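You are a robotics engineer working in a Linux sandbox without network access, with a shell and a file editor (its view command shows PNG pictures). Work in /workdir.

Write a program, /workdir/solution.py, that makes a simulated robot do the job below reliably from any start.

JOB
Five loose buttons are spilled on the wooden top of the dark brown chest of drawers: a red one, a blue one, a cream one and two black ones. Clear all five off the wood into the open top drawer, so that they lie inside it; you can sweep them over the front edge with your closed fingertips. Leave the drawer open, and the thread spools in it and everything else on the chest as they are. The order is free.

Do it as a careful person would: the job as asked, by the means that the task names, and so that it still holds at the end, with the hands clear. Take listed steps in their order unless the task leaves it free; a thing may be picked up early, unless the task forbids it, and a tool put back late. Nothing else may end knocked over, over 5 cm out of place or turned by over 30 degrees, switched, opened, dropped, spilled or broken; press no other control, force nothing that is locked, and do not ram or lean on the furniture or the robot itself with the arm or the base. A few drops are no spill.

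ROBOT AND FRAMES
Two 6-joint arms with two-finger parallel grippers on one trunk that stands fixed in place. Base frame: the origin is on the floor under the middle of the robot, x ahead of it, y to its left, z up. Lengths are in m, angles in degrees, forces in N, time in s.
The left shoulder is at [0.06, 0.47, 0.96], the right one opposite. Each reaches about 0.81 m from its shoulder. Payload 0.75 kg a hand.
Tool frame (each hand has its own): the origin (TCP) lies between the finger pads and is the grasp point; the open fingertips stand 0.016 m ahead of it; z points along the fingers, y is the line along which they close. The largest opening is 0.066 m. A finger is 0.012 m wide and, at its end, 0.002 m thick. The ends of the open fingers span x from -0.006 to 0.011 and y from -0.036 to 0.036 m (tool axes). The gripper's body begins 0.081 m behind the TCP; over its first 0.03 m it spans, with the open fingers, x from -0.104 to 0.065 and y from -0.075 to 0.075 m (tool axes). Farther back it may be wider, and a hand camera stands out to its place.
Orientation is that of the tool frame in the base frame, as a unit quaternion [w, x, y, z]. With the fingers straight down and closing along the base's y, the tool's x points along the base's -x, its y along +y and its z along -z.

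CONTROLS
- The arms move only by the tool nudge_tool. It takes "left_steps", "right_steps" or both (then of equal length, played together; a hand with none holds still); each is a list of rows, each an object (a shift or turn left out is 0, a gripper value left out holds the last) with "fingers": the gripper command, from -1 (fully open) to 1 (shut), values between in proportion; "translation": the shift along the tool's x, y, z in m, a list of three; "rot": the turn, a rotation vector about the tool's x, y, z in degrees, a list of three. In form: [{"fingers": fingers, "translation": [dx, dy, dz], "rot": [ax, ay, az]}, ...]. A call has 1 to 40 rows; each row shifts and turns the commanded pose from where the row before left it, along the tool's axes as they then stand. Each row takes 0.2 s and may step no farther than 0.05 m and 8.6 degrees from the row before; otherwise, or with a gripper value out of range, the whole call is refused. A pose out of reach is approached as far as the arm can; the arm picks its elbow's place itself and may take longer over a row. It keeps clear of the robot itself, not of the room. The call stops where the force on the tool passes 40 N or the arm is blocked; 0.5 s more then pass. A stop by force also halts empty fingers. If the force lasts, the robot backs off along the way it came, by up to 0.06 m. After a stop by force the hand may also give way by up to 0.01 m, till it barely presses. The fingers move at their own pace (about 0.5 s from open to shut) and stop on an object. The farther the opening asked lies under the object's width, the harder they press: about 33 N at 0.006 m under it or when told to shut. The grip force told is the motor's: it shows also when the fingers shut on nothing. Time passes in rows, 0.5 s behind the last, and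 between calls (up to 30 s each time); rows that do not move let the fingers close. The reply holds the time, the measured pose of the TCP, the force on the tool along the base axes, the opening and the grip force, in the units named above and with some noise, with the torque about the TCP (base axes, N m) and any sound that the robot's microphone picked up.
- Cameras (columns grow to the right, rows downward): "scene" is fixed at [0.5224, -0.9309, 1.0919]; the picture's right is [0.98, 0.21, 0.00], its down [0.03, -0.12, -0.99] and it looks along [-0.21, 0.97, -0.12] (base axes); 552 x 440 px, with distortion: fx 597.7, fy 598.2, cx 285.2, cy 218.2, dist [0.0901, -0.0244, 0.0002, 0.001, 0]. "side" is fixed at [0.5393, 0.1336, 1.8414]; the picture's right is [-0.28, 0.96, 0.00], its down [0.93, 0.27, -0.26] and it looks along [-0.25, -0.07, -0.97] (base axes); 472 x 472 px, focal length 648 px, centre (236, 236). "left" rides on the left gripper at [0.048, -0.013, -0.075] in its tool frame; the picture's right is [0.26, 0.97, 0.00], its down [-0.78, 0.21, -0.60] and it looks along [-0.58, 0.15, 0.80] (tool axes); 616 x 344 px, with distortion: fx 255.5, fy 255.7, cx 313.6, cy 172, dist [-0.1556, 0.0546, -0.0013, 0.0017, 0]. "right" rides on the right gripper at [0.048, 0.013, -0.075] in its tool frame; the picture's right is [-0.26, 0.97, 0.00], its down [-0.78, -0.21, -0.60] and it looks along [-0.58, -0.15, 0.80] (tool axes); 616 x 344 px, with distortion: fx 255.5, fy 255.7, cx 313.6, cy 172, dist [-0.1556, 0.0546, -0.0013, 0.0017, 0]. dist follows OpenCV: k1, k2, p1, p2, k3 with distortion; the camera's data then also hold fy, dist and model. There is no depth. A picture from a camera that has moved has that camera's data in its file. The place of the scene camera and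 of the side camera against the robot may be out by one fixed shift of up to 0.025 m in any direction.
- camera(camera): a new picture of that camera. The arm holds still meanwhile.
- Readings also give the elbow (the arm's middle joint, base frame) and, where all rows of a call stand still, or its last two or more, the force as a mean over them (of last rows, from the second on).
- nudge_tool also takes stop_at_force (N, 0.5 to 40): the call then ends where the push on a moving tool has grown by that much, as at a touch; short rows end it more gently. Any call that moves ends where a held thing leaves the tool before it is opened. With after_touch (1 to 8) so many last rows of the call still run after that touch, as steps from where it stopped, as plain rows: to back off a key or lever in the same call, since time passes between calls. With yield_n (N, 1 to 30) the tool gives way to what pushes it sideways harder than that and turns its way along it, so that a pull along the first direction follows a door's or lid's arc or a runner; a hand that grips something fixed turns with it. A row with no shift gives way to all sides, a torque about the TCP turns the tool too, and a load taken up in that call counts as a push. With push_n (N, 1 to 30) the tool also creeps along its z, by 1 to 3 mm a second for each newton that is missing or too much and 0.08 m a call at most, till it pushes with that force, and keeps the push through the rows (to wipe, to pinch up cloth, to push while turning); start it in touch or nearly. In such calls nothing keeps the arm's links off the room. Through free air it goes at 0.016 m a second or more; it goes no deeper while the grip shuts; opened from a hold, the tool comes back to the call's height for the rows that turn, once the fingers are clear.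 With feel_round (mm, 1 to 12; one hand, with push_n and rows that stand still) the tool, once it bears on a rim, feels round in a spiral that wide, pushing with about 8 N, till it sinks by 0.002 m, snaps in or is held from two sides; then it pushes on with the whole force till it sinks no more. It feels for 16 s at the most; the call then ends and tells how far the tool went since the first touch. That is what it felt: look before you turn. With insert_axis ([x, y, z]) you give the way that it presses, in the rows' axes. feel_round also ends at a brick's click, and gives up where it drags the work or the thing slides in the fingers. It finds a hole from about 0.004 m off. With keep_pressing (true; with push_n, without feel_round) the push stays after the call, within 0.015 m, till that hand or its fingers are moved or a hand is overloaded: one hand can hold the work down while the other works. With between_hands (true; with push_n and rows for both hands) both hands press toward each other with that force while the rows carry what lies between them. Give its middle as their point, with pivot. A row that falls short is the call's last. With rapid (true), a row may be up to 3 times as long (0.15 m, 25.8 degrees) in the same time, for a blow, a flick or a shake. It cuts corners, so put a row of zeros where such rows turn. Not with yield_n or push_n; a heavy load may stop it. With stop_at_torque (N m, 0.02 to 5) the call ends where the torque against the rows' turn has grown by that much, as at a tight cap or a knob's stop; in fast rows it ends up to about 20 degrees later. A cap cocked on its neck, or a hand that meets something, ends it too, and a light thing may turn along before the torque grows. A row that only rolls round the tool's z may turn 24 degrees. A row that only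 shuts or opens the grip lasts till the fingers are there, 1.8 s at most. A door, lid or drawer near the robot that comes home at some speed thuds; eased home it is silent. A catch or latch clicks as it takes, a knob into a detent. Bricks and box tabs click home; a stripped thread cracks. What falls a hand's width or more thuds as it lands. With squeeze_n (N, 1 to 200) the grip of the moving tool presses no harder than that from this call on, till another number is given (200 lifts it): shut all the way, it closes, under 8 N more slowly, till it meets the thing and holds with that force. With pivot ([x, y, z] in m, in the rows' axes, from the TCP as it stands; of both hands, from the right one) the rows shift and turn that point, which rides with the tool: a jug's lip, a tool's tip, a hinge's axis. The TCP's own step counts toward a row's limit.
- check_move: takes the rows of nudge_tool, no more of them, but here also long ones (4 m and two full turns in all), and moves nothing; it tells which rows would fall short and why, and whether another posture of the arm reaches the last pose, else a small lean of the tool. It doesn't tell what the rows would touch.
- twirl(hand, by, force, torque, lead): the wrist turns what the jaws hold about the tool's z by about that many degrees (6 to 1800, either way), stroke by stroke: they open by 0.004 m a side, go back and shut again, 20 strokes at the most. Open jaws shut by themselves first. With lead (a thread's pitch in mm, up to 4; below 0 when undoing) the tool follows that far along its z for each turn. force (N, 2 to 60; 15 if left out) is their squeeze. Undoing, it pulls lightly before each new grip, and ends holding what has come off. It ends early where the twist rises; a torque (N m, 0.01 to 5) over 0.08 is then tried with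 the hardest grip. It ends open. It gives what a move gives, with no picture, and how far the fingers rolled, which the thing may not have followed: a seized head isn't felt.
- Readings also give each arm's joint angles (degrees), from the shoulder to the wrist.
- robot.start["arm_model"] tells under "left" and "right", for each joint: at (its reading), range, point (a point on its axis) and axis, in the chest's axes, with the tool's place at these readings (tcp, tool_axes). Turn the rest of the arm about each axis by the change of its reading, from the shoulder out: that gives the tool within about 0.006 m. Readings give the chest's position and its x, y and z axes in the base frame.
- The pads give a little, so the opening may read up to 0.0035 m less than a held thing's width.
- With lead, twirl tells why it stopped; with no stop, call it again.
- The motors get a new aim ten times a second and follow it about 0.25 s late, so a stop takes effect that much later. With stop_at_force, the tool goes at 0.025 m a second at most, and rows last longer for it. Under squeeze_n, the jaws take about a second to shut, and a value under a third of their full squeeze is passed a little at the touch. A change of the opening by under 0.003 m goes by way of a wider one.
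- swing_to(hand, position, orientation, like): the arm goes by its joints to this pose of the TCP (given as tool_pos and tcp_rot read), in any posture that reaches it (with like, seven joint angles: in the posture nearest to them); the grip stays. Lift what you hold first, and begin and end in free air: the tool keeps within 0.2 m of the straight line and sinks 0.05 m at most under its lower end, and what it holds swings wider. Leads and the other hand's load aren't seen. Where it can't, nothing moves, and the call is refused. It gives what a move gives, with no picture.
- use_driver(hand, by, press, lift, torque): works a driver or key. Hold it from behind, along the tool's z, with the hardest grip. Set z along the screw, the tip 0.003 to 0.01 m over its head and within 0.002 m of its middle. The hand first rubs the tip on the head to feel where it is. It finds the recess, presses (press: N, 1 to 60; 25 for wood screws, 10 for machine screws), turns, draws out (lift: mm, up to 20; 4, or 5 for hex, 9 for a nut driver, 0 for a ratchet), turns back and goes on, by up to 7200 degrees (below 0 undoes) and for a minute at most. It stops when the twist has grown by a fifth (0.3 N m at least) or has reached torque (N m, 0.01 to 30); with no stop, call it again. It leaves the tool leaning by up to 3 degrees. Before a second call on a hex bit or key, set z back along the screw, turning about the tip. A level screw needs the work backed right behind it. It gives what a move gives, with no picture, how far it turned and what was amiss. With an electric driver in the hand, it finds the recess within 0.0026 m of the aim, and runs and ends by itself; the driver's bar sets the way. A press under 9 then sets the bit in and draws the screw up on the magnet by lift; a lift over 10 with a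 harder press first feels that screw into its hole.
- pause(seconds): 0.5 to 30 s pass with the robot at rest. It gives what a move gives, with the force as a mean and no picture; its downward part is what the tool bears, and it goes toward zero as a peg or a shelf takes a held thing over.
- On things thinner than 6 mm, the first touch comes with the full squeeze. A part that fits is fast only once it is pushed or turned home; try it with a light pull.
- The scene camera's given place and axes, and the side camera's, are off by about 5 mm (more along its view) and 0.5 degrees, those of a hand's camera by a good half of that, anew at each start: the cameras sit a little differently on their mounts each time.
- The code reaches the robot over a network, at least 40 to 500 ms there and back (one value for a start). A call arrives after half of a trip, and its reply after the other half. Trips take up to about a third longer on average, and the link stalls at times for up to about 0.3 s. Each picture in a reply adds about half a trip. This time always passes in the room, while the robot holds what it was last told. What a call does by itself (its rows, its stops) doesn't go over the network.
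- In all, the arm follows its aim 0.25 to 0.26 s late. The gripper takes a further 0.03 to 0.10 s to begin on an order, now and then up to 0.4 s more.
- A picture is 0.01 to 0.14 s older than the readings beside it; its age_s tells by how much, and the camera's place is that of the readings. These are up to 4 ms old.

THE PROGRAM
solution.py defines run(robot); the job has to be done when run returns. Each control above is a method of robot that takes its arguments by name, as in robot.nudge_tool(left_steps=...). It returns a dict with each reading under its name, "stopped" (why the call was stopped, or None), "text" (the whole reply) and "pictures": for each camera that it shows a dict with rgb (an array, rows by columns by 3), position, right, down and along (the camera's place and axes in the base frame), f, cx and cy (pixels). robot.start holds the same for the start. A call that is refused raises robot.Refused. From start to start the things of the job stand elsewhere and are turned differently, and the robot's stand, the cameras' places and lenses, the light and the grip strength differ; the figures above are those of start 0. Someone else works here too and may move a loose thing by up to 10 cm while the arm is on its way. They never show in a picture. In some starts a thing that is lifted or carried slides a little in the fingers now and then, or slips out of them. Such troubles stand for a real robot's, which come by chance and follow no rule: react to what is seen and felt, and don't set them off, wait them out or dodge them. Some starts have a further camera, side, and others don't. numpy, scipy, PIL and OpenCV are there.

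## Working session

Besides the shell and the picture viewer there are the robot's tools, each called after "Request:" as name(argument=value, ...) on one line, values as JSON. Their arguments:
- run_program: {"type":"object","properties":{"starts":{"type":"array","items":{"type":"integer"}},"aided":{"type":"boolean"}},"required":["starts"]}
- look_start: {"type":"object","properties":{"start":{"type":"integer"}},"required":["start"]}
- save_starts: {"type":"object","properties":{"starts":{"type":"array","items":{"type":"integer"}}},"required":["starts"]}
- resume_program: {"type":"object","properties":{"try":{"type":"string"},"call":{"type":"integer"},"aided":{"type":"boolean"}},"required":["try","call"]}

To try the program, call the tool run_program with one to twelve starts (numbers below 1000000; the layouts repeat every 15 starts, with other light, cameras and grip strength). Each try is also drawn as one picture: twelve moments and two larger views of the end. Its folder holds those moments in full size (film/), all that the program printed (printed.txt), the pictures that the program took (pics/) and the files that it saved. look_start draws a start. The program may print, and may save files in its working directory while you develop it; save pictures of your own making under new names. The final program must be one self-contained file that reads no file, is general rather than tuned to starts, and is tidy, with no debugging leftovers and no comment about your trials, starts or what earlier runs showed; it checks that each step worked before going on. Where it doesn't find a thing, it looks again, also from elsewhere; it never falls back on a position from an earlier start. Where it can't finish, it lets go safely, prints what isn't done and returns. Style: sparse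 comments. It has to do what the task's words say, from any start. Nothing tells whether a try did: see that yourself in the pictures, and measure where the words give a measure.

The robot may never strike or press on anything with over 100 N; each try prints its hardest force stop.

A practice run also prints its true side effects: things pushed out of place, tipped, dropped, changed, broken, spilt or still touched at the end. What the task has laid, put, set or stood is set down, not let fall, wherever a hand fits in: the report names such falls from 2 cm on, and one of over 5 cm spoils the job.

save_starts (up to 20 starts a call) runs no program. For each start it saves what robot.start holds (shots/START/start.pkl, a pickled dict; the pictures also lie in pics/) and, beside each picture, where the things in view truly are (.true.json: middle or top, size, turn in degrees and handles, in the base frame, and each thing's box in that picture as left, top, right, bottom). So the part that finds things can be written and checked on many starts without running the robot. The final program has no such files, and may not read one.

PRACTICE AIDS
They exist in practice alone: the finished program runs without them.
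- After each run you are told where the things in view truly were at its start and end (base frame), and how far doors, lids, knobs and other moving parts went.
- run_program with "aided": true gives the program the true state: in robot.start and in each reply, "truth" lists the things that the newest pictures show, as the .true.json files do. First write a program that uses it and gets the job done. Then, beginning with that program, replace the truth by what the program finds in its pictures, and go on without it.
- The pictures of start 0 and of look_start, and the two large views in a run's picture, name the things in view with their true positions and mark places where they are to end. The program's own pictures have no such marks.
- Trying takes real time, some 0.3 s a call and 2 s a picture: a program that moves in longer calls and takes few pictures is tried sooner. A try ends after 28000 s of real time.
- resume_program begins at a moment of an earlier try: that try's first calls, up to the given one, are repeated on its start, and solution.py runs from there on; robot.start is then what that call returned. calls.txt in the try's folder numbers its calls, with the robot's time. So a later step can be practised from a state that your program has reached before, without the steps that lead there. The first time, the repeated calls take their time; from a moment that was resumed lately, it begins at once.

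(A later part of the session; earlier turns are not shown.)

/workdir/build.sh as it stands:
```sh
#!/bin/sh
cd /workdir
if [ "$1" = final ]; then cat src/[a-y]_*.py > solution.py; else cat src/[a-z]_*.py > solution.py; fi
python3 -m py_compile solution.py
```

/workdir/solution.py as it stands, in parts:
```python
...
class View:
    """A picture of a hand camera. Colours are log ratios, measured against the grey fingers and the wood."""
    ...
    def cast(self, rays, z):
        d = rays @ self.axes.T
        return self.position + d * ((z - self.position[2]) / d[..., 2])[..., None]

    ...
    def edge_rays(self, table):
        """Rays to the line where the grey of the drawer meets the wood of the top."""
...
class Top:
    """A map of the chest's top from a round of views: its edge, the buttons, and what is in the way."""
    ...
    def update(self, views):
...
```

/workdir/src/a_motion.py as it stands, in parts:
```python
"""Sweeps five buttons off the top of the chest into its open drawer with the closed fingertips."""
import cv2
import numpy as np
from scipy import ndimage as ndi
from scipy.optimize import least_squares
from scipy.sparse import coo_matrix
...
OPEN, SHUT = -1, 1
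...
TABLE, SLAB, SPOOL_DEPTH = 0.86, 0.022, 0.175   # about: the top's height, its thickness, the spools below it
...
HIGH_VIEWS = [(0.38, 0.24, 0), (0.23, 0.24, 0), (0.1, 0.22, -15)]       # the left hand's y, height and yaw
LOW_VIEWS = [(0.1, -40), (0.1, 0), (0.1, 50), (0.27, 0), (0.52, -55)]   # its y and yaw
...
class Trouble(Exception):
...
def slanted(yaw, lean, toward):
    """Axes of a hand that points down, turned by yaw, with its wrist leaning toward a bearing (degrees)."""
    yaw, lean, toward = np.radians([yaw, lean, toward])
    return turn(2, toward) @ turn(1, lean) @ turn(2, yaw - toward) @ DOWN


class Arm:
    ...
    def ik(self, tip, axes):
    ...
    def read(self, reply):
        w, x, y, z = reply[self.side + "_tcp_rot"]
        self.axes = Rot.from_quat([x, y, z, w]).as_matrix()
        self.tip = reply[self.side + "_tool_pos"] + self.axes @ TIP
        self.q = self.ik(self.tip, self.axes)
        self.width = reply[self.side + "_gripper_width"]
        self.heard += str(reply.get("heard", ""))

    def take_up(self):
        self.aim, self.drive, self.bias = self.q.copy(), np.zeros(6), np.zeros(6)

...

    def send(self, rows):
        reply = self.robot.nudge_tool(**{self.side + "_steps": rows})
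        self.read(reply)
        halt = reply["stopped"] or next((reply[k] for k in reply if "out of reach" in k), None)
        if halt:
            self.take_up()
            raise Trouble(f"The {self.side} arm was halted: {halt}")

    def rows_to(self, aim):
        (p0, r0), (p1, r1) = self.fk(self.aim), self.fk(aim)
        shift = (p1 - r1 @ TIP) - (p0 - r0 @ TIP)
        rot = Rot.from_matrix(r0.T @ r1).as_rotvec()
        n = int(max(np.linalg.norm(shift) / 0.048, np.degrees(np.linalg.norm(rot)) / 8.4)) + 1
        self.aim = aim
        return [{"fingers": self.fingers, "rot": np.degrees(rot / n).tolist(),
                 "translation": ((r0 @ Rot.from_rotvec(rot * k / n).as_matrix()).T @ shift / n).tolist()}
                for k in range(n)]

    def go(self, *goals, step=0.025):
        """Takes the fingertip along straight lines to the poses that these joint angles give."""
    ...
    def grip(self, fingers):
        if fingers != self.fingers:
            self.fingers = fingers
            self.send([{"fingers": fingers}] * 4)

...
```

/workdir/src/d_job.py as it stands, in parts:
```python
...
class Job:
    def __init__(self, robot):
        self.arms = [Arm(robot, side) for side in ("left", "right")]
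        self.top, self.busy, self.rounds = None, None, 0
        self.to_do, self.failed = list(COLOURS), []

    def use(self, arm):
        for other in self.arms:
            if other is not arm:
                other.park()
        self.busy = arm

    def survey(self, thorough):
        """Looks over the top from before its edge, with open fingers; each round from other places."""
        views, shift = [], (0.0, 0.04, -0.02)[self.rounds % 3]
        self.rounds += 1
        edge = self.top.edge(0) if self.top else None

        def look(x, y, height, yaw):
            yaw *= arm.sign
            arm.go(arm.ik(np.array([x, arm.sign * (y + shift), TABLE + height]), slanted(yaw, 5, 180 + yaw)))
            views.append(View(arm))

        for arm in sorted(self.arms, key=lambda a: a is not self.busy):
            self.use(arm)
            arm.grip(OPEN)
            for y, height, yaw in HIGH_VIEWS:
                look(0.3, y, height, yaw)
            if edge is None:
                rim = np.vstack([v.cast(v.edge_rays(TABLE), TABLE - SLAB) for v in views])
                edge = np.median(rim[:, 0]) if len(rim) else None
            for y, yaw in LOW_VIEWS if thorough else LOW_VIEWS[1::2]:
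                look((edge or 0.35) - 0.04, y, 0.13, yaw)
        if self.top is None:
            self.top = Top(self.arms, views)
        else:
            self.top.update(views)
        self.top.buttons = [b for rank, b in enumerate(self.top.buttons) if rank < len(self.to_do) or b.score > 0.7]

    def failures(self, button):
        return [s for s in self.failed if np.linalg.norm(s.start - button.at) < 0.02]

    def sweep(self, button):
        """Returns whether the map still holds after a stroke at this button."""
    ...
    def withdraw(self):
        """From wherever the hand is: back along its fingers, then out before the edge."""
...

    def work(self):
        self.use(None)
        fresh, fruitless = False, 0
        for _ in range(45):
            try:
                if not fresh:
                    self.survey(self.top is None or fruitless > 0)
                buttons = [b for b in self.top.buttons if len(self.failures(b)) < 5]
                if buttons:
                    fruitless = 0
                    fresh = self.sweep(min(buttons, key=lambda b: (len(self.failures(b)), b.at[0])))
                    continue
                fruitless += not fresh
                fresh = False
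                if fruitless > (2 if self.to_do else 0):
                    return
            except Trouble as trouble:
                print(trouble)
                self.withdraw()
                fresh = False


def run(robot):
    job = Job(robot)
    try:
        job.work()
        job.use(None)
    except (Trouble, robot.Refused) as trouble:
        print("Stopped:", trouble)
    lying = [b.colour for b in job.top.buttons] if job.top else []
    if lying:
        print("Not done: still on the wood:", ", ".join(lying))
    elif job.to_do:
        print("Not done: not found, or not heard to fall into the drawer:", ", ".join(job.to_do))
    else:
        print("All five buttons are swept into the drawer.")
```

Request:
run_program(starts=[311,326,341,148,144,147,149,152], aided=true)

```text
start 311: the program ran to its end; ended at 465 s after 344 calls; force stops 0; side effects: none; picture: runs/016_start311/film.png
truly, at the start (base frame, m): button middle [0.495, 0.019, 0.862], turned -150.0 degrees; top chest drawer inside top [0.427, 0.1, 0.643], turned -90.0 degrees; button middle [0.419, -0.021, 0.862], turned -40.0 degrees; button middle [0.451, 0.184, 0.862], turned -173.0 degrees; button middle [0.608, 0.134, 0.862], turned -79.0 degrees; button middle [0.503, 0.323, 0.862], turned 42.0 degrees; kettle switch middle [0.524, 0.312, 0.898], turned to 0.0 degrees (shut 0.0, open 14.0); kettle middle [0.62, 0.336, 0.974], turned -90.0 degrees; kettle lid middle [0.621, 0.364, 1.075], turned to -0.0 degrees (shut 0.0, open 82.0); kettle base middle [0.62, 0.368, 0.871], turned -90.0 degrees; top chest drawer middle [0.364, 0.1, 0.691], slid to 0.18 (shut 0.0, open 0.343); mug middle [0.68, 0.132, 0.907], turned -90.0 degrees; thread spool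 middle [0.387, 0.31, 0.665], turned 95.0 degrees; lid middle [0.65, -0.02, 0.974], turned -90.0 degrees; yerba jar middle [0.65, -0.02, 0.919], turned -90.0 degrees; thread spool middle [0.457, 0.04, 0.665], turned 78.0 degrees
truly, at the end (base frame, m): button middle [0.299, 0.064, 0.644], turned -150.0 degrees; top chest drawer inside top [0.427, 0.1, 0.643], turned -90.0 degrees; button middle [0.359, 0.037, 0.644], turned -41.0 degrees; button middle [0.436, 0.189, 0.644], turned 30.0 degrees; button middle [0.377, 0.132, 0.644], turned -82.0 degrees; button middle [0.383, 0.395, 0.644], turned 34.0 degrees; kettle switch middle [0.524, 0.312, 0.898], turned to 0.0 degrees (shut 0.0, open 14.0); kettle lid middle [0.621, 0.364, 1.075], turned to -0.0 degrees (shut 0.0, open 82.0); kettle middle [0.62, 0.336, 0.974], turned -90.0 degrees; kettle base middle [0.62, 0.368, 0.871], turned -90.0 degrees
truly, parts that move: kettle switch turns from 0 (shut) to 14 (open) degrees: 0 at the start, 0 to 0 on the way, 0 at the end; kettle lid turns from 0 (shut) to 82 (open) degrees: -0 at the start, -0 to -0 on the way, -0 at the end; top chest drawer slides from 0 (shut) to 343 (open) mm: 180 at the start, 180 to 180 on the way, 180 at the end; desk lamp switch slides from 0 (shut) to 2 (open) mm: -0 at the start, -0 to -0 on the way, -0 at the end
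All five buttons are swept into the drawer.

start 326: the program ran to its end; ended at 337 s after 257 calls; force stops 0; side effects: none; picture: runs/016_start326/film.png
truly, at the start (base frame, m): button middle [0.495, 0.019, 0.862], turned -150.0 degrees; top chest drawer inside top [0.427, 0.1, 0.643], turned -90.0 degrees; button middle [0.419, -0.021, 0.862], turned -40.0 degrees; button middle [0.451, 0.184, 0.862], turned -173.0 degrees; button middle [0.608, 0.134, 0.862], turned -79.0 degrees; button middle [0.503, 0.323, 0.862], turned 42.0 degrees; yellow rag middle [0.493, -0.142, 0.863], its own corners [[0.404, -0.07, 0.863], [0.422, -0.227, 0.863], [0.578, -0.212, 0.866], [0.561, -0.056, 0.863]], 100% lying open; kettle lid middle [0.621, 0.365, 1.075], turned to -0.0 degrees (shut 0.0, open 82.0); kettle switch middle [0.523, 0.313, 0.898], turned to 0.0 degrees (shut 0.0, open 14.0); kettle middle [0.62, 0.337, 0.974], turned -90.0 degrees; lid middle [0.65, -0.02, 0.974], turned -90.0 degrees; yerba jar middle [0.65, -0.02, 0.919], turned -90.0 degrees; kettle base middle [0.62, 0.368, 0.871], turned -90.0 degrees; thread spool middle [0.367, -0.07, 0.665], turned -120.0 degrees; top chest drawer middle [0.364, 0.1, 0.691], slid to 0.18 (shut 0.0, open 0.343); thread spool middle [0.457, 0.04, 0.665], turned 78.0 degrees
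truly, at the end (base frame, m): button middle [0.319, 0.052, 0.644], turned -136.0 degrees; top chest drawer inside top [0.427, 0.1, 0.643], turned -90.0 degrees; button middle [0.391, 0.049, 0.644], turned -45.0 degrees; button middle [0.374, 0.084, 0.644], turned -171.0 degrees; button middle [0.354, 0.064, 0.654], turned -123.0 degrees; button middle [0.382, 0.401, 0.644], turned 33.0 degrees; kettle switch middle [0.523, 0.313, 0.898], turned to 0.0 degrees (shut 0.0, open 14.0); kettle lid middle [0.621, 0.365, 1.075], turned to -0.0 degrees (shut 0.0, open 82.0); kettle middle [0.62, 0.337, 0.974], turned -90.0 degrees; kettle base middle [0.62, 0.368, 0.871], turned -90.0 degrees
truly, parts that move: kettle lid turns from 0 (shut) to 82 (open) degrees: -0 at the start, -0 to -0 on the way, -0 at the end; kettle switch turns from 0 (shut) to 14 (open) degrees: 0 at the start, 0 to 0 on the way, 0 at the end; top chest drawer slides from 0 (shut) to 343 (open) mm: 180 at the start, 180 to 180 on the way, 180 at the end; desk lamp switch slides from 0 (shut) to 2 (open) mm: -0 at the start, -0 to -0 on the way, -0 at the end
All five buttons are swept into the drawer.

start 341: the program ran to its end; ended at 348 s after 262 calls; force stops 0; side effects: none; picture: runs/016_start341/film.png
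truly, at the start (base frame, m): button middle [0.495, 0.019, 0.862], turned -150.0 degrees; top chest drawer inside top [0.427, 0.1, 0.643], turned -90.0 degrees; button middle [0.419, -0.021, 0.862], turned -40.0 degrees; button middle [0.451, 0.184, 0.862], turned -173.0 degrees; button middle [0.608, 0.134, 0.862], turned -79.0 degrees; button middle [0.503, 0.323, 0.862], turned 42.0 degrees; yellow rag middle [0.493, -0.142, 0.863], its own corners [[0.404, -0.07, 0.863], [0.422, -0.227, 0.863], [0.578, -0.212, 0.866], [0.561, -0.056, 0.863]], 100% lying open; kettle switch middle [0.523, 0.313, 0.898], turned to 0.0 degrees (shut 0.0, open 14.0); kettle lid middle [0.621, 0.365, 1.075], turned to -0.0 degrees (shut 0.0, open 82.0); lid middle [0.65, -0.02, 0.974], turned -90.0 degrees; kettle middle [0.62, 0.337, 0.974], turned -90.0 degrees; yerba jar middle [0.65, -0.02, 0.919], turned -90.0 degrees; thread spool middle [0.367, -0.07, 0.665], turned -120.0 degrees; kettle base middle [0.62, 0.368, 0.871], turned -90.0 degrees; mug middle [0.68, 0.132, 0.907], turned -90.0 degrees; top chest drawer middle [0.364, 0.1, 0.691], slid to 0.18 (shut 0.0, open 0.343)
truly, at the end (base frame, m): button middle [0.363, 0.028, 0.647], turned -150.0 degrees; top chest drawer inside top [0.427, 0.1, 0.643], turned -90.0 degrees; button middle [0.379, 0.025, 0.644], turned -68.0 degrees; button middle [0.384, 0.18, 0.644], turned -10.0 degrees; button middle [0.287, 0.185, 0.644], turned 50.0 degrees; button middle [0.317, 0.218, 0.644], turned 45.0 degrees; kettle switch middle [0.523, 0.313, 0.898], turned to 0.0 degrees (shut 0.0, open 14.0); kettle lid middle [0.621, 0.365, 1.075], turned to -0.0 degrees (shut 0.0, open 82.0); kettle middle [0.62, 0.337, 0.974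], turned -90.0 degrees; kettle base middle [0.62, 0.368, 0.871], turned -90.0 degrees
truly, parts that move: kettle switch turns from 0 (shut) to 14 (open) degrees: 0 at the start, 0 to 0 on the way, 0 at the end; kettle lid turns from 0 (shut) to 82 (open) degrees: -0 at the start, -0 to -0 on the way, -0 at the end; top chest drawer slides from 0 (shut) to 343 (open) mm: 180 at the start, 180 to 180 on the way, 180 at the end; desk lamp switch slides from 0 (shut) to 2 (open) mm: -0 at the start, -0 to -0 on the way, -0 at the end
All five buttons are swept into the drawer.

start 148: the program ran to its end; ended at 416 s after 248 calls; force stops 0; side effects: none; picture: runs/016_start148/film.png
truly, at the start (base frame, m): button middle [0.516, -0.15, 0.862], turned 109.0 degrees; top chest drawer inside top [0.427, -0.15, 0.643], turned -90.0 degrees; button middle [0.603, -0.202, 0.862], turned 76.0 degrees; button middle [0.455, -0.211, 0.862], turned 19.0 degrees; button middle [0.598, -0.112, 0.862], turned -95.0 degrees; button middle [0.491, 0.055, 0.862], turned 85.0 degrees; kettle switch middle [0.523, 0.062, 0.898], turned to 0.0 degrees (shut 0.0, open 14.0); kettle lid middle [0.621, 0.114, 1.075], turned to -0.0 degrees (shut 0.0, open 82.0); kettle middle [0.62, 0.086, 0.974], turned -90.0 degrees; yellow rag middle [0.493, -0.392, 0.863], its own corners [[0.404, -0.32, 0.863], [0.422, -0.477, 0.863], [0.577, -0.462, 0.866], [0.561, -0.306, 0.863]], 100% lying open; lid middle [0.65, -0.27, 0.974], turned -90.0 degrees; kettle base middle [0.62, 0.118, 0.871], turned -90.0 degrees; yerba jar middle [0.65, -0.27, 0.919], turned -90.0 degrees; thread spool middle [0.387, 0.06, 0.665], turned 95.0 degrees; top chest drawer middle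 [0.364, -0.15, 0.691], slid to 0.18 (shut 0.0, open 0.343); mug middle [0.68, -0.118, 0.907], turned -90.0 degrees
truly, at the end (base frame, m): button middle [0.39, -0.169, 0.644], turned 62.0 degrees; top chest drawer inside top [0.427, -0.15, 0.643], turned -90.0 degrees; button middle [0.416, -0.174, 0.644], turned 97.0 degrees; button middle [0.356, -0.198, 0.644], turned 5.0 degrees; button middle [0.357, -0.117, 0.644], turned -96.0 degrees; button middle [0.361, -0.044, 0.644], turned 32.0 degrees; yellow rag middle [0.493, -0.392, 0.863], its own corners [[0.404, -0.32, 0.863], [0.422, -0.477, 0.863], [0.577, -0.462, 0.866], [0.561, -0.306, 0.863]], 100% lying open
truly, parts that move: kettle switch turns from 0 (shut) to 14 (open) degrees: 0 at the start, 0 to 0 on the way, 0 at the end; kettle lid turns from 0 (shut) to 82 (open) degrees: -0 at the start, -0 to -0 on the way, -0 at the end; top chest drawer slides from 0 (shut) to 343 (open) mm: 180 at the start, 180 to 180 on the way, 180 at the end
All five buttons are swept into the drawer.

start 144: the program ran to its end; ended at 362 s after 254 calls; force stops 0; side effects: none; picture: runs/016_start144/film.png
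truly, at the start (base frame, m): button middle [0.559, -0.054, 0.862], turned -91.0 degrees; top chest drawer inside top [0.427, 0.05, 0.643], turned -90.0 degrees; button middle [0.534, 0.139, 0.862], turned 51.0 degrees; button middle [0.527, 0.019, 0.862], turned -173.0 degrees; button middle [0.451, 0.159, 0.862], turned 47.0 degrees; button middle [0.485, 0.11, 0.862], turned -1.0 degrees; kettle switch middle [0.523, 0.263, 0.898], turned to 0.0 degrees (shut 0.0, open 14.0); kettle lid middle [0.621, 0.315, 1.075], turned to -0.0 degrees (shut 0.0, open 82.0); kettle middle [0.62, 0.287, 0.974], turned -90.0 degrees; kettle base middle [0.62, 0.318, 0.871], turned -90.0 degrees; mug middle [0.68, 0.082, 0.907], turned -90.0 degrees; thread spool middle [0.387, 0.26, 0.665], turned 95.0 degrees
truly, at the end (base frame, m): button middle [0.316, -0.143, 0.654], turned -179.0 degrees; top chest drawer inside top [0.427, 0.05, 0.643], turned -90.0 degrees; button middle [0.286, 0.132, 0.644], turned 140.0 degrees; button middle [0.332, 0.024, 0.644], turned 166.0 degrees; button middle [0.348, 0.142, 0.644], turned 135.0 degrees; button middle [0.364, 0.103, 0.654], turned 90.0 degrees; kettle switch middle [0.523, 0.263, 0.898], turned to 0.0 degrees (shut 0.0, open 14.0); kettle lid middle [0.621, 0.315, 1.075], turned to -0.0 degrees (shut 0.0, open 82.0); kettle middle [0.62, 0.287, 0.974], turned -90.0 degrees; yellow rag middle [0.493, -0.192, 0.863], its own corners [[0.404, -0.12, 0.863], [0.422, -0.277, 0.863], [0.578, -0.262, 0.866], [0.561, -0.106, 0.863]], 100% lying open; kettle base middle [0.62, 0.318, 0.871], turned -90.0 degrees
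truly, parts that move: kettle switch turns from 0 (shut) to 14 (open) degrees: 0 at the start, 0 to 0 on the way, 0 at the end; kettle lid turns from 0 (shut) to 82 (open) degrees: -0 at the start, -0 to -0 on the way, -0 at the end; top chest drawer slides from 0 (shut) to 343 (open) mm: 180 at the start, 180 to 180 on the way, 180 at the end; desk lamp switch slides from 0 (shut) to 2 (open) mm: -0 at the start, -0 to -0 on the way, -0 at the end
All five buttons are swept into the drawer.

start 147: the program ran to its end; ended at 322 s after 235 calls; force stops 0; side effects: none; picture: runs/016_start147/film.png
truly, at the start (base frame, m): button middle [0.53, 0.107, 0.862], turned 172.0 degrees; top chest drawer inside top [0.477, 0.1, 0.643], turned -90.0 degrees; button middle [0.485, 0.169, 0.862], turned -66.0 degrees; button middle [0.499, 0.084, 0.862], turned -121.0 degrees; button middle [0.511, 0.219, 0.862], turned -14.0 degrees; button middle [0.526, 0.14, 0.862], turned -146.0 degrees; kettle switch middle [0.573, 0.313, 0.898], turned to 0.0 degrees (shut 0.0, open 14.0); kettle lid middle [0.671, 0.365, 1.075], turned to -0.0 degrees (shut 0.0, open 82.0); kettle middle [0.67, 0.337, 0.974], turned -90.0 degrees; kettle base middle [0.67, 0.368, 0.871], turned -90.0 degrees; yellow rag middle [0.543, -0.142, 0.863], its own corners [[0.454, -0.07, 0.863], [0.472, -0.227, 0.863], [0.628, -0.212, 0.866], [0.611, -0.056, 0.863]], 100% lying open; thread spool middle [0.437, 0.31, 0.665], turned 95.0 degrees; mug middle [0.73, 0.132, 0.907], turned -90.0 degrees; top chest drawer middle [0.414, 0.1, 0.691], slid to 0.18 (shut 0.0, open 0.343); lid middle [0.7, -0.02, 0.974], turned -90.0 degrees; thread spool middle [0.417, -0.07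, 0.665], turned -120.0 degrees
truly, at the end (base frame, m): button middle [0.435, 0.093, 0.657], turned 102.0 degrees; top chest drawer inside top [0.477, 0.1, 0.643], turned -90.0 degrees; button middle [0.4, 0.14, 0.644], turned -41.0 degrees; button middle [0.438, 0.095, 0.644], turned -93.0 degrees; button middle [0.325, 0.467, 0.654], turned -98.0 degrees; button middle [0.326, 0.098, 0.644], turned -138.0 degrees; kettle switch middle [0.573, 0.313, 0.898], turned to 0.0 degrees (shut 0.0, open 14.0); kettle lid middle [0.671, 0.365, 1.075], turned to -0.0 degrees (shut 0.0, open 82.0)
truly, parts that move: kettle switch turns from 0 (shut) to 14 (open) degrees: 0 at the start, 0 to 0 on the way, 0 at the end; kettle lid turns from 0 (shut) to 82 (open) degrees: -0 at the start, -0 to -0 on the way, -0 at the end; top chest drawer slides from 0 (shut) to 343 (open) mm: 180 at the start, 180 to 180 on the way, 180 at the end; desk lamp switch slides from 0 (shut) to 2 (open) mm: -0 at the start, -0 to -0 on the way, -0 at the end
All five buttons are swept into the drawer.

start 149: the simulator could not run this start; take another

start 152: the program ran to its end; ended at 291 s after 208 calls; force stops 0; side effects: none; picture: runs/016_start152/film.png
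truly, at the start (base frame, m): button middle [0.476, -0.086, 0.862], turned 156.0 degrees; top chest drawer inside top [0.427, 0.05, 0.643], turned -90.0 degrees; button middle [0.399, -0.015, 0.862], turned 146.0 degrees; button middle [0.464, 0.016, 0.862], turned -42.0 degrees; button middle [0.425, 0.059, 0.862], turned -177.0 degrees; button middle [0.569, 0.185, 0.862], turned 32.0 degrees; yellow rag middle [0.493, -0.192, 0.863], its own corners [[0.404, -0.12, 0.863], [0.422, -0.277, 0.863], [0.578, -0.262, 0.866], [0.561, -0.106, 0.863]], 100% lying open; kettle switch middle [0.523, 0.263, 0.898], turned to 0.0 degrees (shut 0.0, open 14.0); lid middle [0.65, -0.07, 0.974], turned -90.0 degrees; kettle lid middle [0.621, 0.315, 1.075], turned to -0.0 degrees (shut 0.0, open 82.0); yerba jar middle [0.65, -0.07, 0.919], turned -90.0 degrees; kettle middle [0.62, 0.287, 0.974], turned -90.0 degrees; thread spool middle [0.367, -0.12, 0.665], turned -120.0 degrees; top chest drawer middle [0.364, 0.05, 0.691], slid to 0.18 (shut 0.0, open 0.343); kettle base middle [0.62, 0.318, 0.871], turned -90.0 degrees; thread spool middle [0.457, -0.01, 0.665], turned 78.0 degrees
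truly, at the end (base frame, m): button middle [0.38, -0.02, 0.644], turned 148.0 degrees; top chest drawer inside top [0.427, 0.05, 0.643], turned -90.0 degrees; button middle [0.353, -0.014, 0.644], turned -9.0 degrees; button middle [0.385, 0.017, 0.644], turned -141.0 degrees; button middle [0.334, 0.056, 0.644], turned 0.0 degrees; button middle [0.358, 0.131, 0.644], turned 19.0 degrees; kettle switch middle [0.523, 0.263, 0.898], turned to 0.0 degrees (shut 0.0, open 14.0); kettle lid middle [0.621, 0.315, 1.075], turned to -0.0 degrees (shut 0.0, open 82.0); kettle middle [0.62, 0.287, 0.974], turned -90.0 degrees; yellow rag middle [0.493, -0.192, 0.863], its own corners [[0.404, -0.12, 0.863], [0.422, -0.277, 0.863], [0.578, -0.262, 0.866], [0.561, -0.106, 0.863]], 100% lying open
truly, parts that move: kettle switch turns from 0 (shut) to 14 (open) degrees: 0 at the start, 0 to 0 on the way, 0 at the end; kettle lid turns from 0 (shut) to 82 (open) degrees: -0 at the start, -0 to -0 on the way, -0 at the end; top chest drawer slides from 0 (shut) to 343 (open) mm: 180 at the start, 180 to 180 on the way, 180 at the end; desk lamp switch slides from 0 (shut) to 2 (open) mm: -0 at the start, -0 to -0 on the way, -0 at the end
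All five buttons are swept into the drawer.
```

```bash
cd /workdir && cat > sm.sh <<'E'
for r in "$@"; do echo -n "$r "; grep -E "^(DRAW|PUSH|  ->|  TROUBLE|SURVEY)" $r/log.txt | awk '/^SURVEY/{printf "S "} /^DRAW/{printf (/TIGHT/?"t":"D")} /^PUSH/{printf "P"} /TROUBLE/{printf "!"} /^  ->/{printf "%s%s ", substr($2,1,1), (/thud/?"*":"")} END{print ""}'; done
E
sh sm.sh runs/016_*; for r in runs/016_start3* runs/016_start148; do echo $r; awk '/^(DRAW|PUSH|SURVEY)/{t=/TIGHT/} t' $r/log.txt | grep -v -E "INSPECT|->  *True" | cut -c1-220; done
```

```text
runs/016_start144 S DT PT* DT PT* DT PT* DT PT* DT PT* S 
runs/016_start147 S DT PT* DT PT* DT PT* DT PT* DT PT* S 
runs/016_start148 S DT PT* tT tT PT* DT PT* DT PT* DT PT* S 
runs/016_start152 S PT* DT PT* DT PT* DT PT* DT PT* S 
runs/016_start311 S DF S DT PT* DT PT* tT tT PT* DF S DT PT* DT PT* S 
runs/016_start326 S DT PT* DT PT* DT PT* tT tT PT* DT PT* S 
runs/016_start341 S DF S DT PT* DT PT* DT PT* tT tT PT* DT PT* S 
runs/016_start311
DRAW [499.6 323.5] -> [406.8 400. ] 'left' [-150.   35.  210.] [0. 0.] TIGHT
  sight pic 41 exp [499.6 323.5] got [500.6 327.3] tip [478.1 312.7 893.2] ('truth', '[503. 323. 862.]')
DRAW [499.6 323.5] -> [406.8 395. ] 'left' [-180.   35.  190.] [0. 0.] TIGHT
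  sight pic 42 exp [499.6 323.5] got [501.9 326.2] tip [477.7 319.4 894.5] ('truth', '[503. 323. 862.]')
  down [501.9 326.2] aim [499.8 325.8 856.8] tip [503.5 325.3 864.5] offset [-2.1  1.  -2.4] 2,-1,22 0,1,10 1,0,8 1,-0,5 0,-0,3 1,-0,0 2,-1,0 2,-1,0
  sight pic 43 exp [501.9 326.2] got [502.9 325.2] tip [503.5 325.3 864.5] ('truth', '[505. 322. 862.]')
  sight pic 44 exp [407.7 393.2] got [409.8 393.1] tip [382.9 389.5 899.4] ('truth', '[410. 390. 862.]')
runs/016_start326
DRAW [501.  323.3] -> [412.1 400. ] 'left' [-180.   35.  190.] [0. 0.] TIGHT
  sight pic 33 exp [501.  323.3] got [503.  325.3] tip [480.1 319.1 892.9] ('truth', '[503. 323. 862.]')
DRAW [501.  323.3] -> [412.1 400. ] 'left' [-180.   35.  190.] [0. 0.] TIGHT
  sight pic 34 exp [501.  323.3] got [503.3 325.4] tip [477.3 319.6 895.5] ('truth', '[503. 323. 862.]')
  down [503.3 325.4] aim [501.2 325.  858.3] tip [505.2 325.1 864.8] offset [-0.9  0.3 -1.9] 2,0,20 0,-0,11 -0,1,8 1,0,5 1,0,2 2,-1,1 2,-0,0 2,-0,0
  sight pic 35 exp [503.3 325.4] got [505.3 325.1] tip [505.2 325.1 864.8] ('truth', '[504. 323. 862.]')
  sight pic 36 exp [413.5 397.3] got [414.4 396.8] tip [389.1 392.7 900.1] ('truth', '[414. 395. 862.]')
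runs/016_start341
DRAW [501.4 323. ] -> [411.7 400. ] 'left' [-150.   35.  210.] [0. 0.] TIGHT
  sight pic 42 exp [501.4 323. ] got [500.9 327.5] tip [481.9 312.1 895.5] ('truth', '[503. 323. 862.]')
DRAW [501.4 323. ] -> [406.7 220. ] 'left' [-180.   35.  210.] [0. 0.] TIGHT
  sight pic 43 exp [501.4 323. ] got [502.3 326.5] tip [481.9 311.1 894.8] ('truth', '[503. 323. 862.]')
  down [502.3 326.5] aim [500.5 325.5 858.7] tip [504.1 325.7 867.3] offset [-0.5  0.3  1.5] 4,1,25 1,1,12 1,1,9 1,1,6 2,1,4 2,-0,1 2,-0,0 2,-0,0 2,-1,0
  sight pic 44 exp [502.3 326.5] got [503.3 326.1] tip [504.1 325.7 867.3] ('truth', '[503. 323. 862.]')
  sight pic 45 exp [411.7 222.9] got [408.2 223.9] tip [390.4 212.1 899.9] ('truth', '[409. 220. 862.]')
runs/016_start148
DRAW [491.8  59.3] -> [410. -35.] 'right' [-150.   35.  210.] [1.8 1. ] TIGHT
  sight pic 21 exp [491.8  59.3] got [491.8  61.3] tip [471.3  48.8 894.4] ('truth', '[491.  55. 862.]')
DRAW [491.8  59.3] -> [410. -35.] 'left' [-150.   35.  170.] [1.5 0.1] TIGHT
  sight pic 22 exp [491.8  59.3] got [495.6  63.8] tip [469.   63.6 895.3] ('truth', '[491.  55. 862.]')
  down [497.1  63.9] aim [495.   64.3 857.7] tip [499.7  63.2 865.1] offset [-0.7  1.   0.2] 5,-0,25 -1,0,11 1,-0,8 -0,0,4 1,0,1 2,0,0 3,-1,-0 3,-1,0
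  sight pic 23 exp [495.6  63.8] got [497.5  63.8] tip [499.7  63.2 865.1] ('truth', '[492.  54. 862.]')
  sight pic 24 exp [411.8 -35.9] got [406.2 -34.2] tip [387.9 -32.1 891.9] ('truth', '[401. -43. 862.]')
```

```bash
cd /workdir && cat runs/01[1-6]_*/log.txt | grep ^SURVEY | grep -oE "\('[a-z]+', '\[[^]]*\]', [0-9.]+\)" | awk -F', ' '{print $3, $1, $2}' | tr -d "()'" | sort -n | awk 'NR<=25{print} END{print NR}'
```

```text
0.62 cream [567.  -59.9]
0.62 red [536.4 134.9]
0.64 red [516.3 -18.3]
0.64 red [536.7 134.3]
0.66 blue [528.4  12.5]
0.66 blue [574.6 126.9]
0.66 red [529.7 -29.3]
0.67 red [528.9 -29.9]
0.67 red [551.5 -65.8]
0.68 blue [509.1  76.3]
0.68 red [ 606.2 -199.3]
0.68 red [519.7 163.3]
0.68 red [527.1 -29.1]
0.68 red [527.8 -30.1]
0.69 black [503.6 323.1]
0.69 red [ 603.5 -200. ]
0.69 red [515.1 -18.4]
0.69 red [535.3 136.4]
0.69 red [550.4 -67.7]
0.7 blue [508.9  75.6]
0.7 blue [517.3  95.1]
0.7 blue [530.5  13.2]
0.7 red [ 605.7 -200.3]
0.7 red [ 606.6 -199.1]
0.7 red [516.9 -87.5]
274
```

```bash
cd /workdir && cp -r src src_bak_016 && python3 - <<'E'
p='src/d_job.py'; s=open(p).read()
a=s.index("    def survey(self, thorough):"); b=s.index("    def failures(self, button):")
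s=s[:a]+'''    def look(self, x, y, height, yaw):
        arm, shift = self.busy, (0.0, 0.04, -0.02)[self.rounds % 3]
        yaw *= arm.sign
        arm.go(arm.ik(np.array([x, arm.sign * (y + shift), TABLE + height]), slanted(yaw, 5, 180 + yaw)))
        return View(arm)

    def survey(self, thorough):
        """Looks over the top from before its edge, with open fingers; each round from other places."""
        views, edge = [], self.top.edge(0) if self.top else None
        self.rounds += 1
        for arm in sorted(self.arms, key=lambda a: a is not self.busy):
            self.use(arm)
            arm.grip(OPEN)
            views += [self.look(0.3, *pose) for pose in HIGH_VIEWS]
            if edge is None:
                rim = np.vstack([v.cast(v.edge_rays(TABLE), TABLE - SLAB) for v in views])
                if not len(rim):
                    continue
                edge = np.median(rim[:, 0])
            views += [self.look(edge - 0.04, y, 0.13, yaw) for y, yaw in (LOW_VIEWS if thorough else LOW_VIEWS[1::2])]
        if self.top is None:
            self.top = Top(self.arms, views)
        else:
            self.top.update(views)
        self.top.buttons = [b for rank, b in enumerate(self.top.buttons) if rank < len(self.to_do) or b.score > 0.6]

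'''+s[b:]
s=s.replace("self.top, self.busy, self.rounds = None, None, 0","self.top, self.busy, self.rounds = None, None, -1")
a=s.index("    def work(self):")
s=s[:a]+'''    def work(self):
        """Takes the buttons from the front backward, until a survey shows none that can still be tried."""
        fresh, fruitless = False, 0
        for _ in range(45):
            try:
                if not fresh:
                    self.withdraw()
                    self.survey(self.top is None or fruitless > 0)
                buttons = [b for b in self.top.buttons if len(self.failures(b)) < 5]
                if buttons:
                    fruitless = 0
                    fresh = self.sweep(min(buttons, key=lambda b: (len(self.failures(b)), b.at[0])))
                    continue
                fruitless += not fresh
                if fruitless > (2 if self.to_do else 0):
                    return
            except Trouble as trouble:
                print(trouble)
            fresh = False

    def retire(self):
        for _ in range(3):
            try:
                self.withdraw()
                self.use(None)
                return
            except Trouble as trouble:
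                print(trouble)
        print("Not done: the hands are not back at rest.")


def run(robot):
    job = Job(robot)
    try:
        job.work()
    finally:
        job.retire()
    if job.top and job.top.buttons:
        print("Not done: still on the wood:", ", ".join(b.colour for b in job.top.buttons))
    elif job.to_do:
        print("Not done: not found, nor known to have fallen into the drawer:", ", ".join(job.to_do))
    else:
        print("All five buttons are swept into the drawer.")
'''
open(p,'w').write(s)
p='src/a_motion.py'; s=open(p).read()
old=s[s.index("    def send(self, rows):"):s.index("    def rows_to(self, aim):")]
s=s.replace(old,'''    def send(self, rows):
        try:
            reply = self.robot.nudge_tool(**{self.side + "_steps": rows})
            self.read(reply)
            halt = reply["stopped"] or next((reply[k] for k in reply if "out of reach" in k), None)
        except self.robot.Refused as refusal:
            halt = refusal
        if halt:
            self.take_up()
            raise Trouble(f"The {self.side} arm was halted: {halt}")

''')
s=s.replace('''"""Sweeps five buttons off the top of the chest into its open drawer with the closed fingertips."""''','''"""Sweeps five buttons off the top of the chest into its open drawer with the closed fingertips.

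The hand cameras map the top. Each button is drawn to a place by the front edge with no spool below it,
then pushed over from behind. A last survey checks that the wood is clear.
"""''')
open(p,'w').write(s)
E
./build.sh final && awk 'length>120{print FILENAME": "FNR": "length}' solution.py; wc -l solution.py
```

```text
784 solution.py
```

```bash
cd /workdir && ./build.sh
```

```text
(no output)
```

Request:
run_program(starts=[150,164,179,163], aided=true)

```text
start 150: the program ran to its end; ended at 366 s after 216 calls; force stops 0; side effects: none; picture: runs/017_start150/film.png
truly, at the start (base frame, m): button middle [0.427, -0.089, 0.862], turned 151.0 degrees; top chest drawer inside top [0.427, 0.0, 0.643], turned -90.0 degrees; button middle [0.482, 0.1, 0.862], turned -56.0 degrees; button middle [0.485, -0.094, 0.862], turned -110.0 degrees; button middle [0.409, 0.101, 0.862], turned -102.0 degrees; button middle [0.479, 0.263, 0.862], turned -5.0 degrees; yellow rag middle [0.493, -0.242, 0.863], its own corners [[0.404, -0.17, 0.863], [0.422, -0.327, 0.863], [0.578, -0.312, 0.866], [0.561, -0.156, 0.863]], 100% lying open; kettle switch middle [0.523, 0.213, 0.898], turned to 0.0 degrees (shut 0.0, open 14.0); lid middle [0.65, -0.12, 0.974], turned -90.0 degrees; kettle lid middle [0.621, 0.265, 1.075], turned to -0.0 degrees (shut 0.0, open 82.0); yerba jar middle [0.65, -0.12, 0.919], turned -90.0 degrees; kettle middle [0.62, 0.237, 0.974], turned -90.0 degrees; top chest drawer middle [0.364, 0.0, 0.691], slid to 0.18 (shut 0.0, open 0.343); thread spool middle [0.367, -0.17, 0.665], turned -120.0 degrees; kettle base middle [0.62, 0.268, 0.871], turned -90.0 degrees; thread spool middle [0.457, -0.06, 0.665], turned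 78.0 degrees
truly, at the end (base frame, m): button middle [0.396, -0.02, 0.644], turned 34.0 degrees; top chest drawer inside top [0.427, 0.0, 0.643], turned -90.0 degrees; button middle [0.39, 0.098, 0.644], turned -130.0 degrees; button middle [0.385, -0.006, 0.647], turned -56.0 degrees; button middle [0.432, 0.103, 0.644], turned -91.0 degrees; button middle [0.386, 0.303, 0.644], turned -15.0 degrees; yellow rag middle [0.493, -0.242, 0.863], its own corners [[0.404, -0.17, 0.863], [0.422, -0.327, 0.863], [0.578, -0.312, 0.866], [0.561, -0.156, 0.863]], 100% lying open; kettle lid middle [0.621, 0.265, 1.075], turned to -0.0 degrees (shut 0.0, open 82.0); kettle switch middle [0.523, 0.213, 0.898], turned to 0.0 degrees (shut 0.0, open 14.0); kettle middle [0.62, 0.237, 0.974], turned -90.0 degrees
truly, parts that move: kettle switch turns from 0 (shut) to 14 (open) degrees: 0 at the start, 0 to 0 on the way, 0 at the end; kettle lid turns from 0 (shut) to 82 (open) degrees: -0 at the start, -0 to -0 on the way, -0 at the end; top chest drawer slides from 0 (shut) to 343 (open) mm: 180 at the start, 180 to 180 on the way, 180 at the end; desk lamp switch slides from 0 (shut) to 2 (open) mm: -0 at the start, -0 to -0 on the way, -0 at the end
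All five buttons are swept into the drawer.

start 164: the program ran to its end; ended at 407 s after 244 calls; force stops 0; side effects: none; picture: runs/017_start164/film.png
truly, at the start (base frame, m): button middle [0.408, 0.078, 0.862], turned -126.0 degrees; top chest drawer inside top [0.427, 0.1, 0.643], turned -90.0 degrees; button middle [0.429, 0.025, 0.862], turned 116.0 degrees; button middle [0.408, 0.194, 0.862], turned 77.0 degrees; button middle [0.51, 0.206, 0.862], turned 161.0 degrees; button middle [0.477, 0.326, 0.862], turned 129.0 degrees; yellow rag middle [0.493, -0.142, 0.863], its own corners [[0.404, -0.07, 0.863], [0.422, -0.227, 0.863], [0.578, -0.212, 0.866], [0.561, -0.056, 0.863]], 100% lying open; kettle lid middle [0.621, 0.364, 1.075], turned to -0.0 degrees (shut 0.0, open 82.0); kettle switch middle [0.524, 0.312, 0.898], turned to 0.0 degrees (shut 0.0, open 14.0); top chest drawer middle [0.364, 0.1, 0.691], slid to 0.18 (shut 0.0, open 0.343); lid middle [0.65, -0.02, 0.974], turned -90.0 degrees; kettle middle [0.62, 0.336, 0.974], turned -90.0 degrees; thread spool middle [0.367, -0.07, 0.665], turned -120.0 degrees; yerba jar middle [0.65, -0.02, 0.919], turned -90.0 degrees; thread spool middle [0.457, 0.04, 0.665], turned 78.0 degrees; kettle base middle [0.62, 0.368, 0.871], turned -90.0 degrees
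truly, at the end (base frame, m): button middle [0.362, 0.078, 0.644], turned -124.0 degrees; top chest drawer inside top [0.427, 0.1, 0.643], turned -90.0 degrees; button middle [0.353, 0.047, 0.644], turned 117.0 degrees; button middle [0.327, 0.095, 0.644], turned -132.0 degrees; button middle [0.455, 0.126, 0.644], turned 119.0 degrees; button middle [0.33, 0.355, 0.644], turned -91.0 degrees; kettle switch middle [0.524, 0.312, 0.898], turned to 0.0 degrees (shut 0.0, open 14.0); kettle lid middle [0.621, 0.364, 1.075], turned to -0.0 degrees (shut 0.0, open 82.0); kettle middle [0.62, 0.336, 0.974], turned -90.0 degrees; kettle base middle [0.62, 0.368, 0.871], turned -90.0 degrees
truly, parts that move: kettle lid turns from 0 (shut) to 82 (open) degrees: -0 at the start, -0 to -0 on the way, -0 at the end; kettle switch turns from 0 (shut) to 14 (open) degrees: 0 at the start, 0 to 0 on the way, 0 at the end; top chest drawer slides from 0 (shut) to 343 (open) mm: 180 at the start, 180 to 180 on the way, 180 at the end; desk lamp switch slides from 0 (shut) to 2 (open) mm: -0 at the start, -0 to -0 on the way, -0 at the end
All five buttons are swept into the drawer.

start 179: the program ran to its end; ended at 420 s after 273 calls; force stops 0; side effects: none; picture: runs/017_start179/film.png
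truly, at the start (base frame, m): button middle [0.408, 0.078, 0.862], turned -126.0 degrees; top chest drawer inside top [0.427, 0.1, 0.643], turned -90.0 degrees; button middle [0.429, 0.025, 0.862], turned 116.0 degrees; button middle [0.408, 0.194, 0.862], turned 77.0 degrees; button middle [0.51, 0.206, 0.862], turned 161.0 degrees; button middle [0.477, 0.326, 0.862], turned 129.0 degrees; kettle switch middle [0.523, 0.313, 0.898], turned to 0.0 degrees (shut 0.0, open 14.0); yellow rag middle [0.493, -0.142, 0.863], its own corners [[0.404, -0.07, 0.863], [0.422, -0.227, 0.863], [0.578, -0.212, 0.866], [0.561, -0.056, 0.863]], 100% lying open; kettle lid middle [0.621, 0.365, 1.075], turned to -0.0 degrees (shut 0.0, open 82.0); kettle middle [0.62, 0.337, 0.974], turned -90.0 degrees; lid middle [0.65, -0.02, 0.974], turned -90.0 degrees; kettle base middle [0.62, 0.368, 0.871], turned -90.0 degrees; yerba jar middle [0.65, -0.02, 0.919], turned -90.0 degrees; thread spool middle [0.367, -0.07, 0.665], turned -120.0 degrees; top chest drawer middle [0.364, 0.1, 0.691], slid to 0.18 (shut 0.0, open 0.343); thread spool middle [0.457, 0.04, 0.665], turned 78.0 degrees
truly, at the end (base frame, m): button middle [0.358, 0.085, 0.644], turned -144.0 degrees; top chest drawer inside top [0.427, 0.1, 0.643], turned -90.0 degrees; button middle [0.36, 0.063, 0.644], turned 106.0 degrees; button middle [0.376, 0.13, 0.644], turned 110.0 degrees; button middle [0.344, 0.133, 0.644], turned 94.0 degrees; button middle [0.433, 0.133, 0.644], turned -36.0 degrees; kettle switch middle [0.523, 0.313, 0.898], turned to 0.0 degrees (shut 0.0, open 14.0); kettle lid middle [0.621, 0.365, 1.075], turned to -0.0 degrees (shut 0.0, open 82.0); kettle middle [0.62, 0.337, 0.974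], turned -90.0 degrees; kettle base middle [0.62, 0.368, 0.871], turned -90.0 degrees
truly, parts that move: kettle switch turns from 0 (shut) to 14 (open) degrees: 0 at the start, 0 to 0 on the way, 0 at the end; kettle lid turns from 0 (shut) to 82 (open) degrees: -0 at the start, -0 to -0 on the way, -0 at the end; top chest drawer slides from 0 (shut) to 343 (open) mm: 180 at the start, 180 to 180 on the way, 180 at the end; desk lamp switch slides from 0 (shut) to 2 (open) mm: -0 at the start, -0 to -0 on the way, -0 at the end
All five buttons are swept into the drawer.

start 163: the program ran to its end; ended at 352 s after 251 calls; force stops 0; side effects: none; picture: runs/017_start163/film.png
truly, at the start (base frame, m): button middle [0.516, -0.15, 0.862], turned 109.0 degrees; top chest drawer inside top [0.427, -0.15, 0.643], turned -90.0 degrees; button middle [0.603, -0.202, 0.862], turned 76.0 degrees; button middle [0.455, -0.211, 0.862], turned 19.0 degrees; button middle [0.598, -0.112, 0.862], turned -95.0 degrees; button middle [0.491, 0.055, 0.862], turned 85.0 degrees; kettle switch middle [0.523, 0.062, 0.898], turned to 0.0 degrees (shut 0.0, open 14.0); kettle middle [0.62, 0.086, 0.974], turned -90.0 degrees; kettle lid middle [0.621, 0.114, 1.075], turned to -0.0 degrees (shut 0.0, open 82.0); yellow rag middle [0.493, -0.392, 0.863], its own corners [[0.404, -0.32, 0.863], [0.422, -0.477, 0.863], [0.577, -0.462, 0.866], [0.561, -0.306, 0.863]], 100% lying open; kettle base middle [0.62, 0.118, 0.871], turned -90.0 degrees; lid middle [0.65, -0.27, 0.974], turned -90.0 degrees; thread spool middle [0.387, 0.06, 0.665], turned 95.0 degrees; yerba jar middle [0.65, -0.27, 0.919], turned -90.0 degrees; top chest drawer middle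 [0.364, -0.15, 0.691], slid to 0.18 (shut 0.0, open 0.343); mug middle [0.68, -0.118, 0.907], turned -90.0 degrees
truly, at the end (base frame, m): button middle [0.264, -0.16, 0.644], turned 110.0 degrees; top chest drawer inside top [0.427, -0.15, 0.643], turned -90.0 degrees; button middle [0.373, -0.2, 0.644], turned 90.0 degrees; button middle [0.276, -0.2, 0.644], turned -174.0 degrees; button middle [0.324, -0.176, 0.644], turned -106.0 degrees; button middle [0.378, -0.04, 0.644], turned 83.0 degrees; yellow rag middle [0.493, -0.392, 0.863], its own corners [[0.404, -0.32, 0.863], [0.422, -0.477, 0.863], [0.577, -0.462, 0.866], [0.561, -0.306, 0.863]], 100% lying open
truly, parts that move: kettle switch turns from 0 (shut) to 14 (open) degrees: 0 at the start, 0 to 0 on the way, 0 at the end; kettle lid turns from 0 (shut) to 82 (open) degrees: -0 at the start, -0 to -0 on the way, -0 at the end; top chest drawer slides from 0 (shut) to 343 (open) mm: 180 at the start, 180 to 180 on the way, 180 at the end; desk lamp switch slides from 0 (shut) to 2 (open) mm: -0 at the start, -0 to -0 on the way, -0 at the end
All five buttons are swept into the drawer.
```

```bash
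cd /workdir && ./build.sh final && grep -n -E "pickle|open\(|truth|log\.txt" solution.py; md5sum solution.py
```

```text
a06686bbdad7648b446eba533a42180d  solution.py
```

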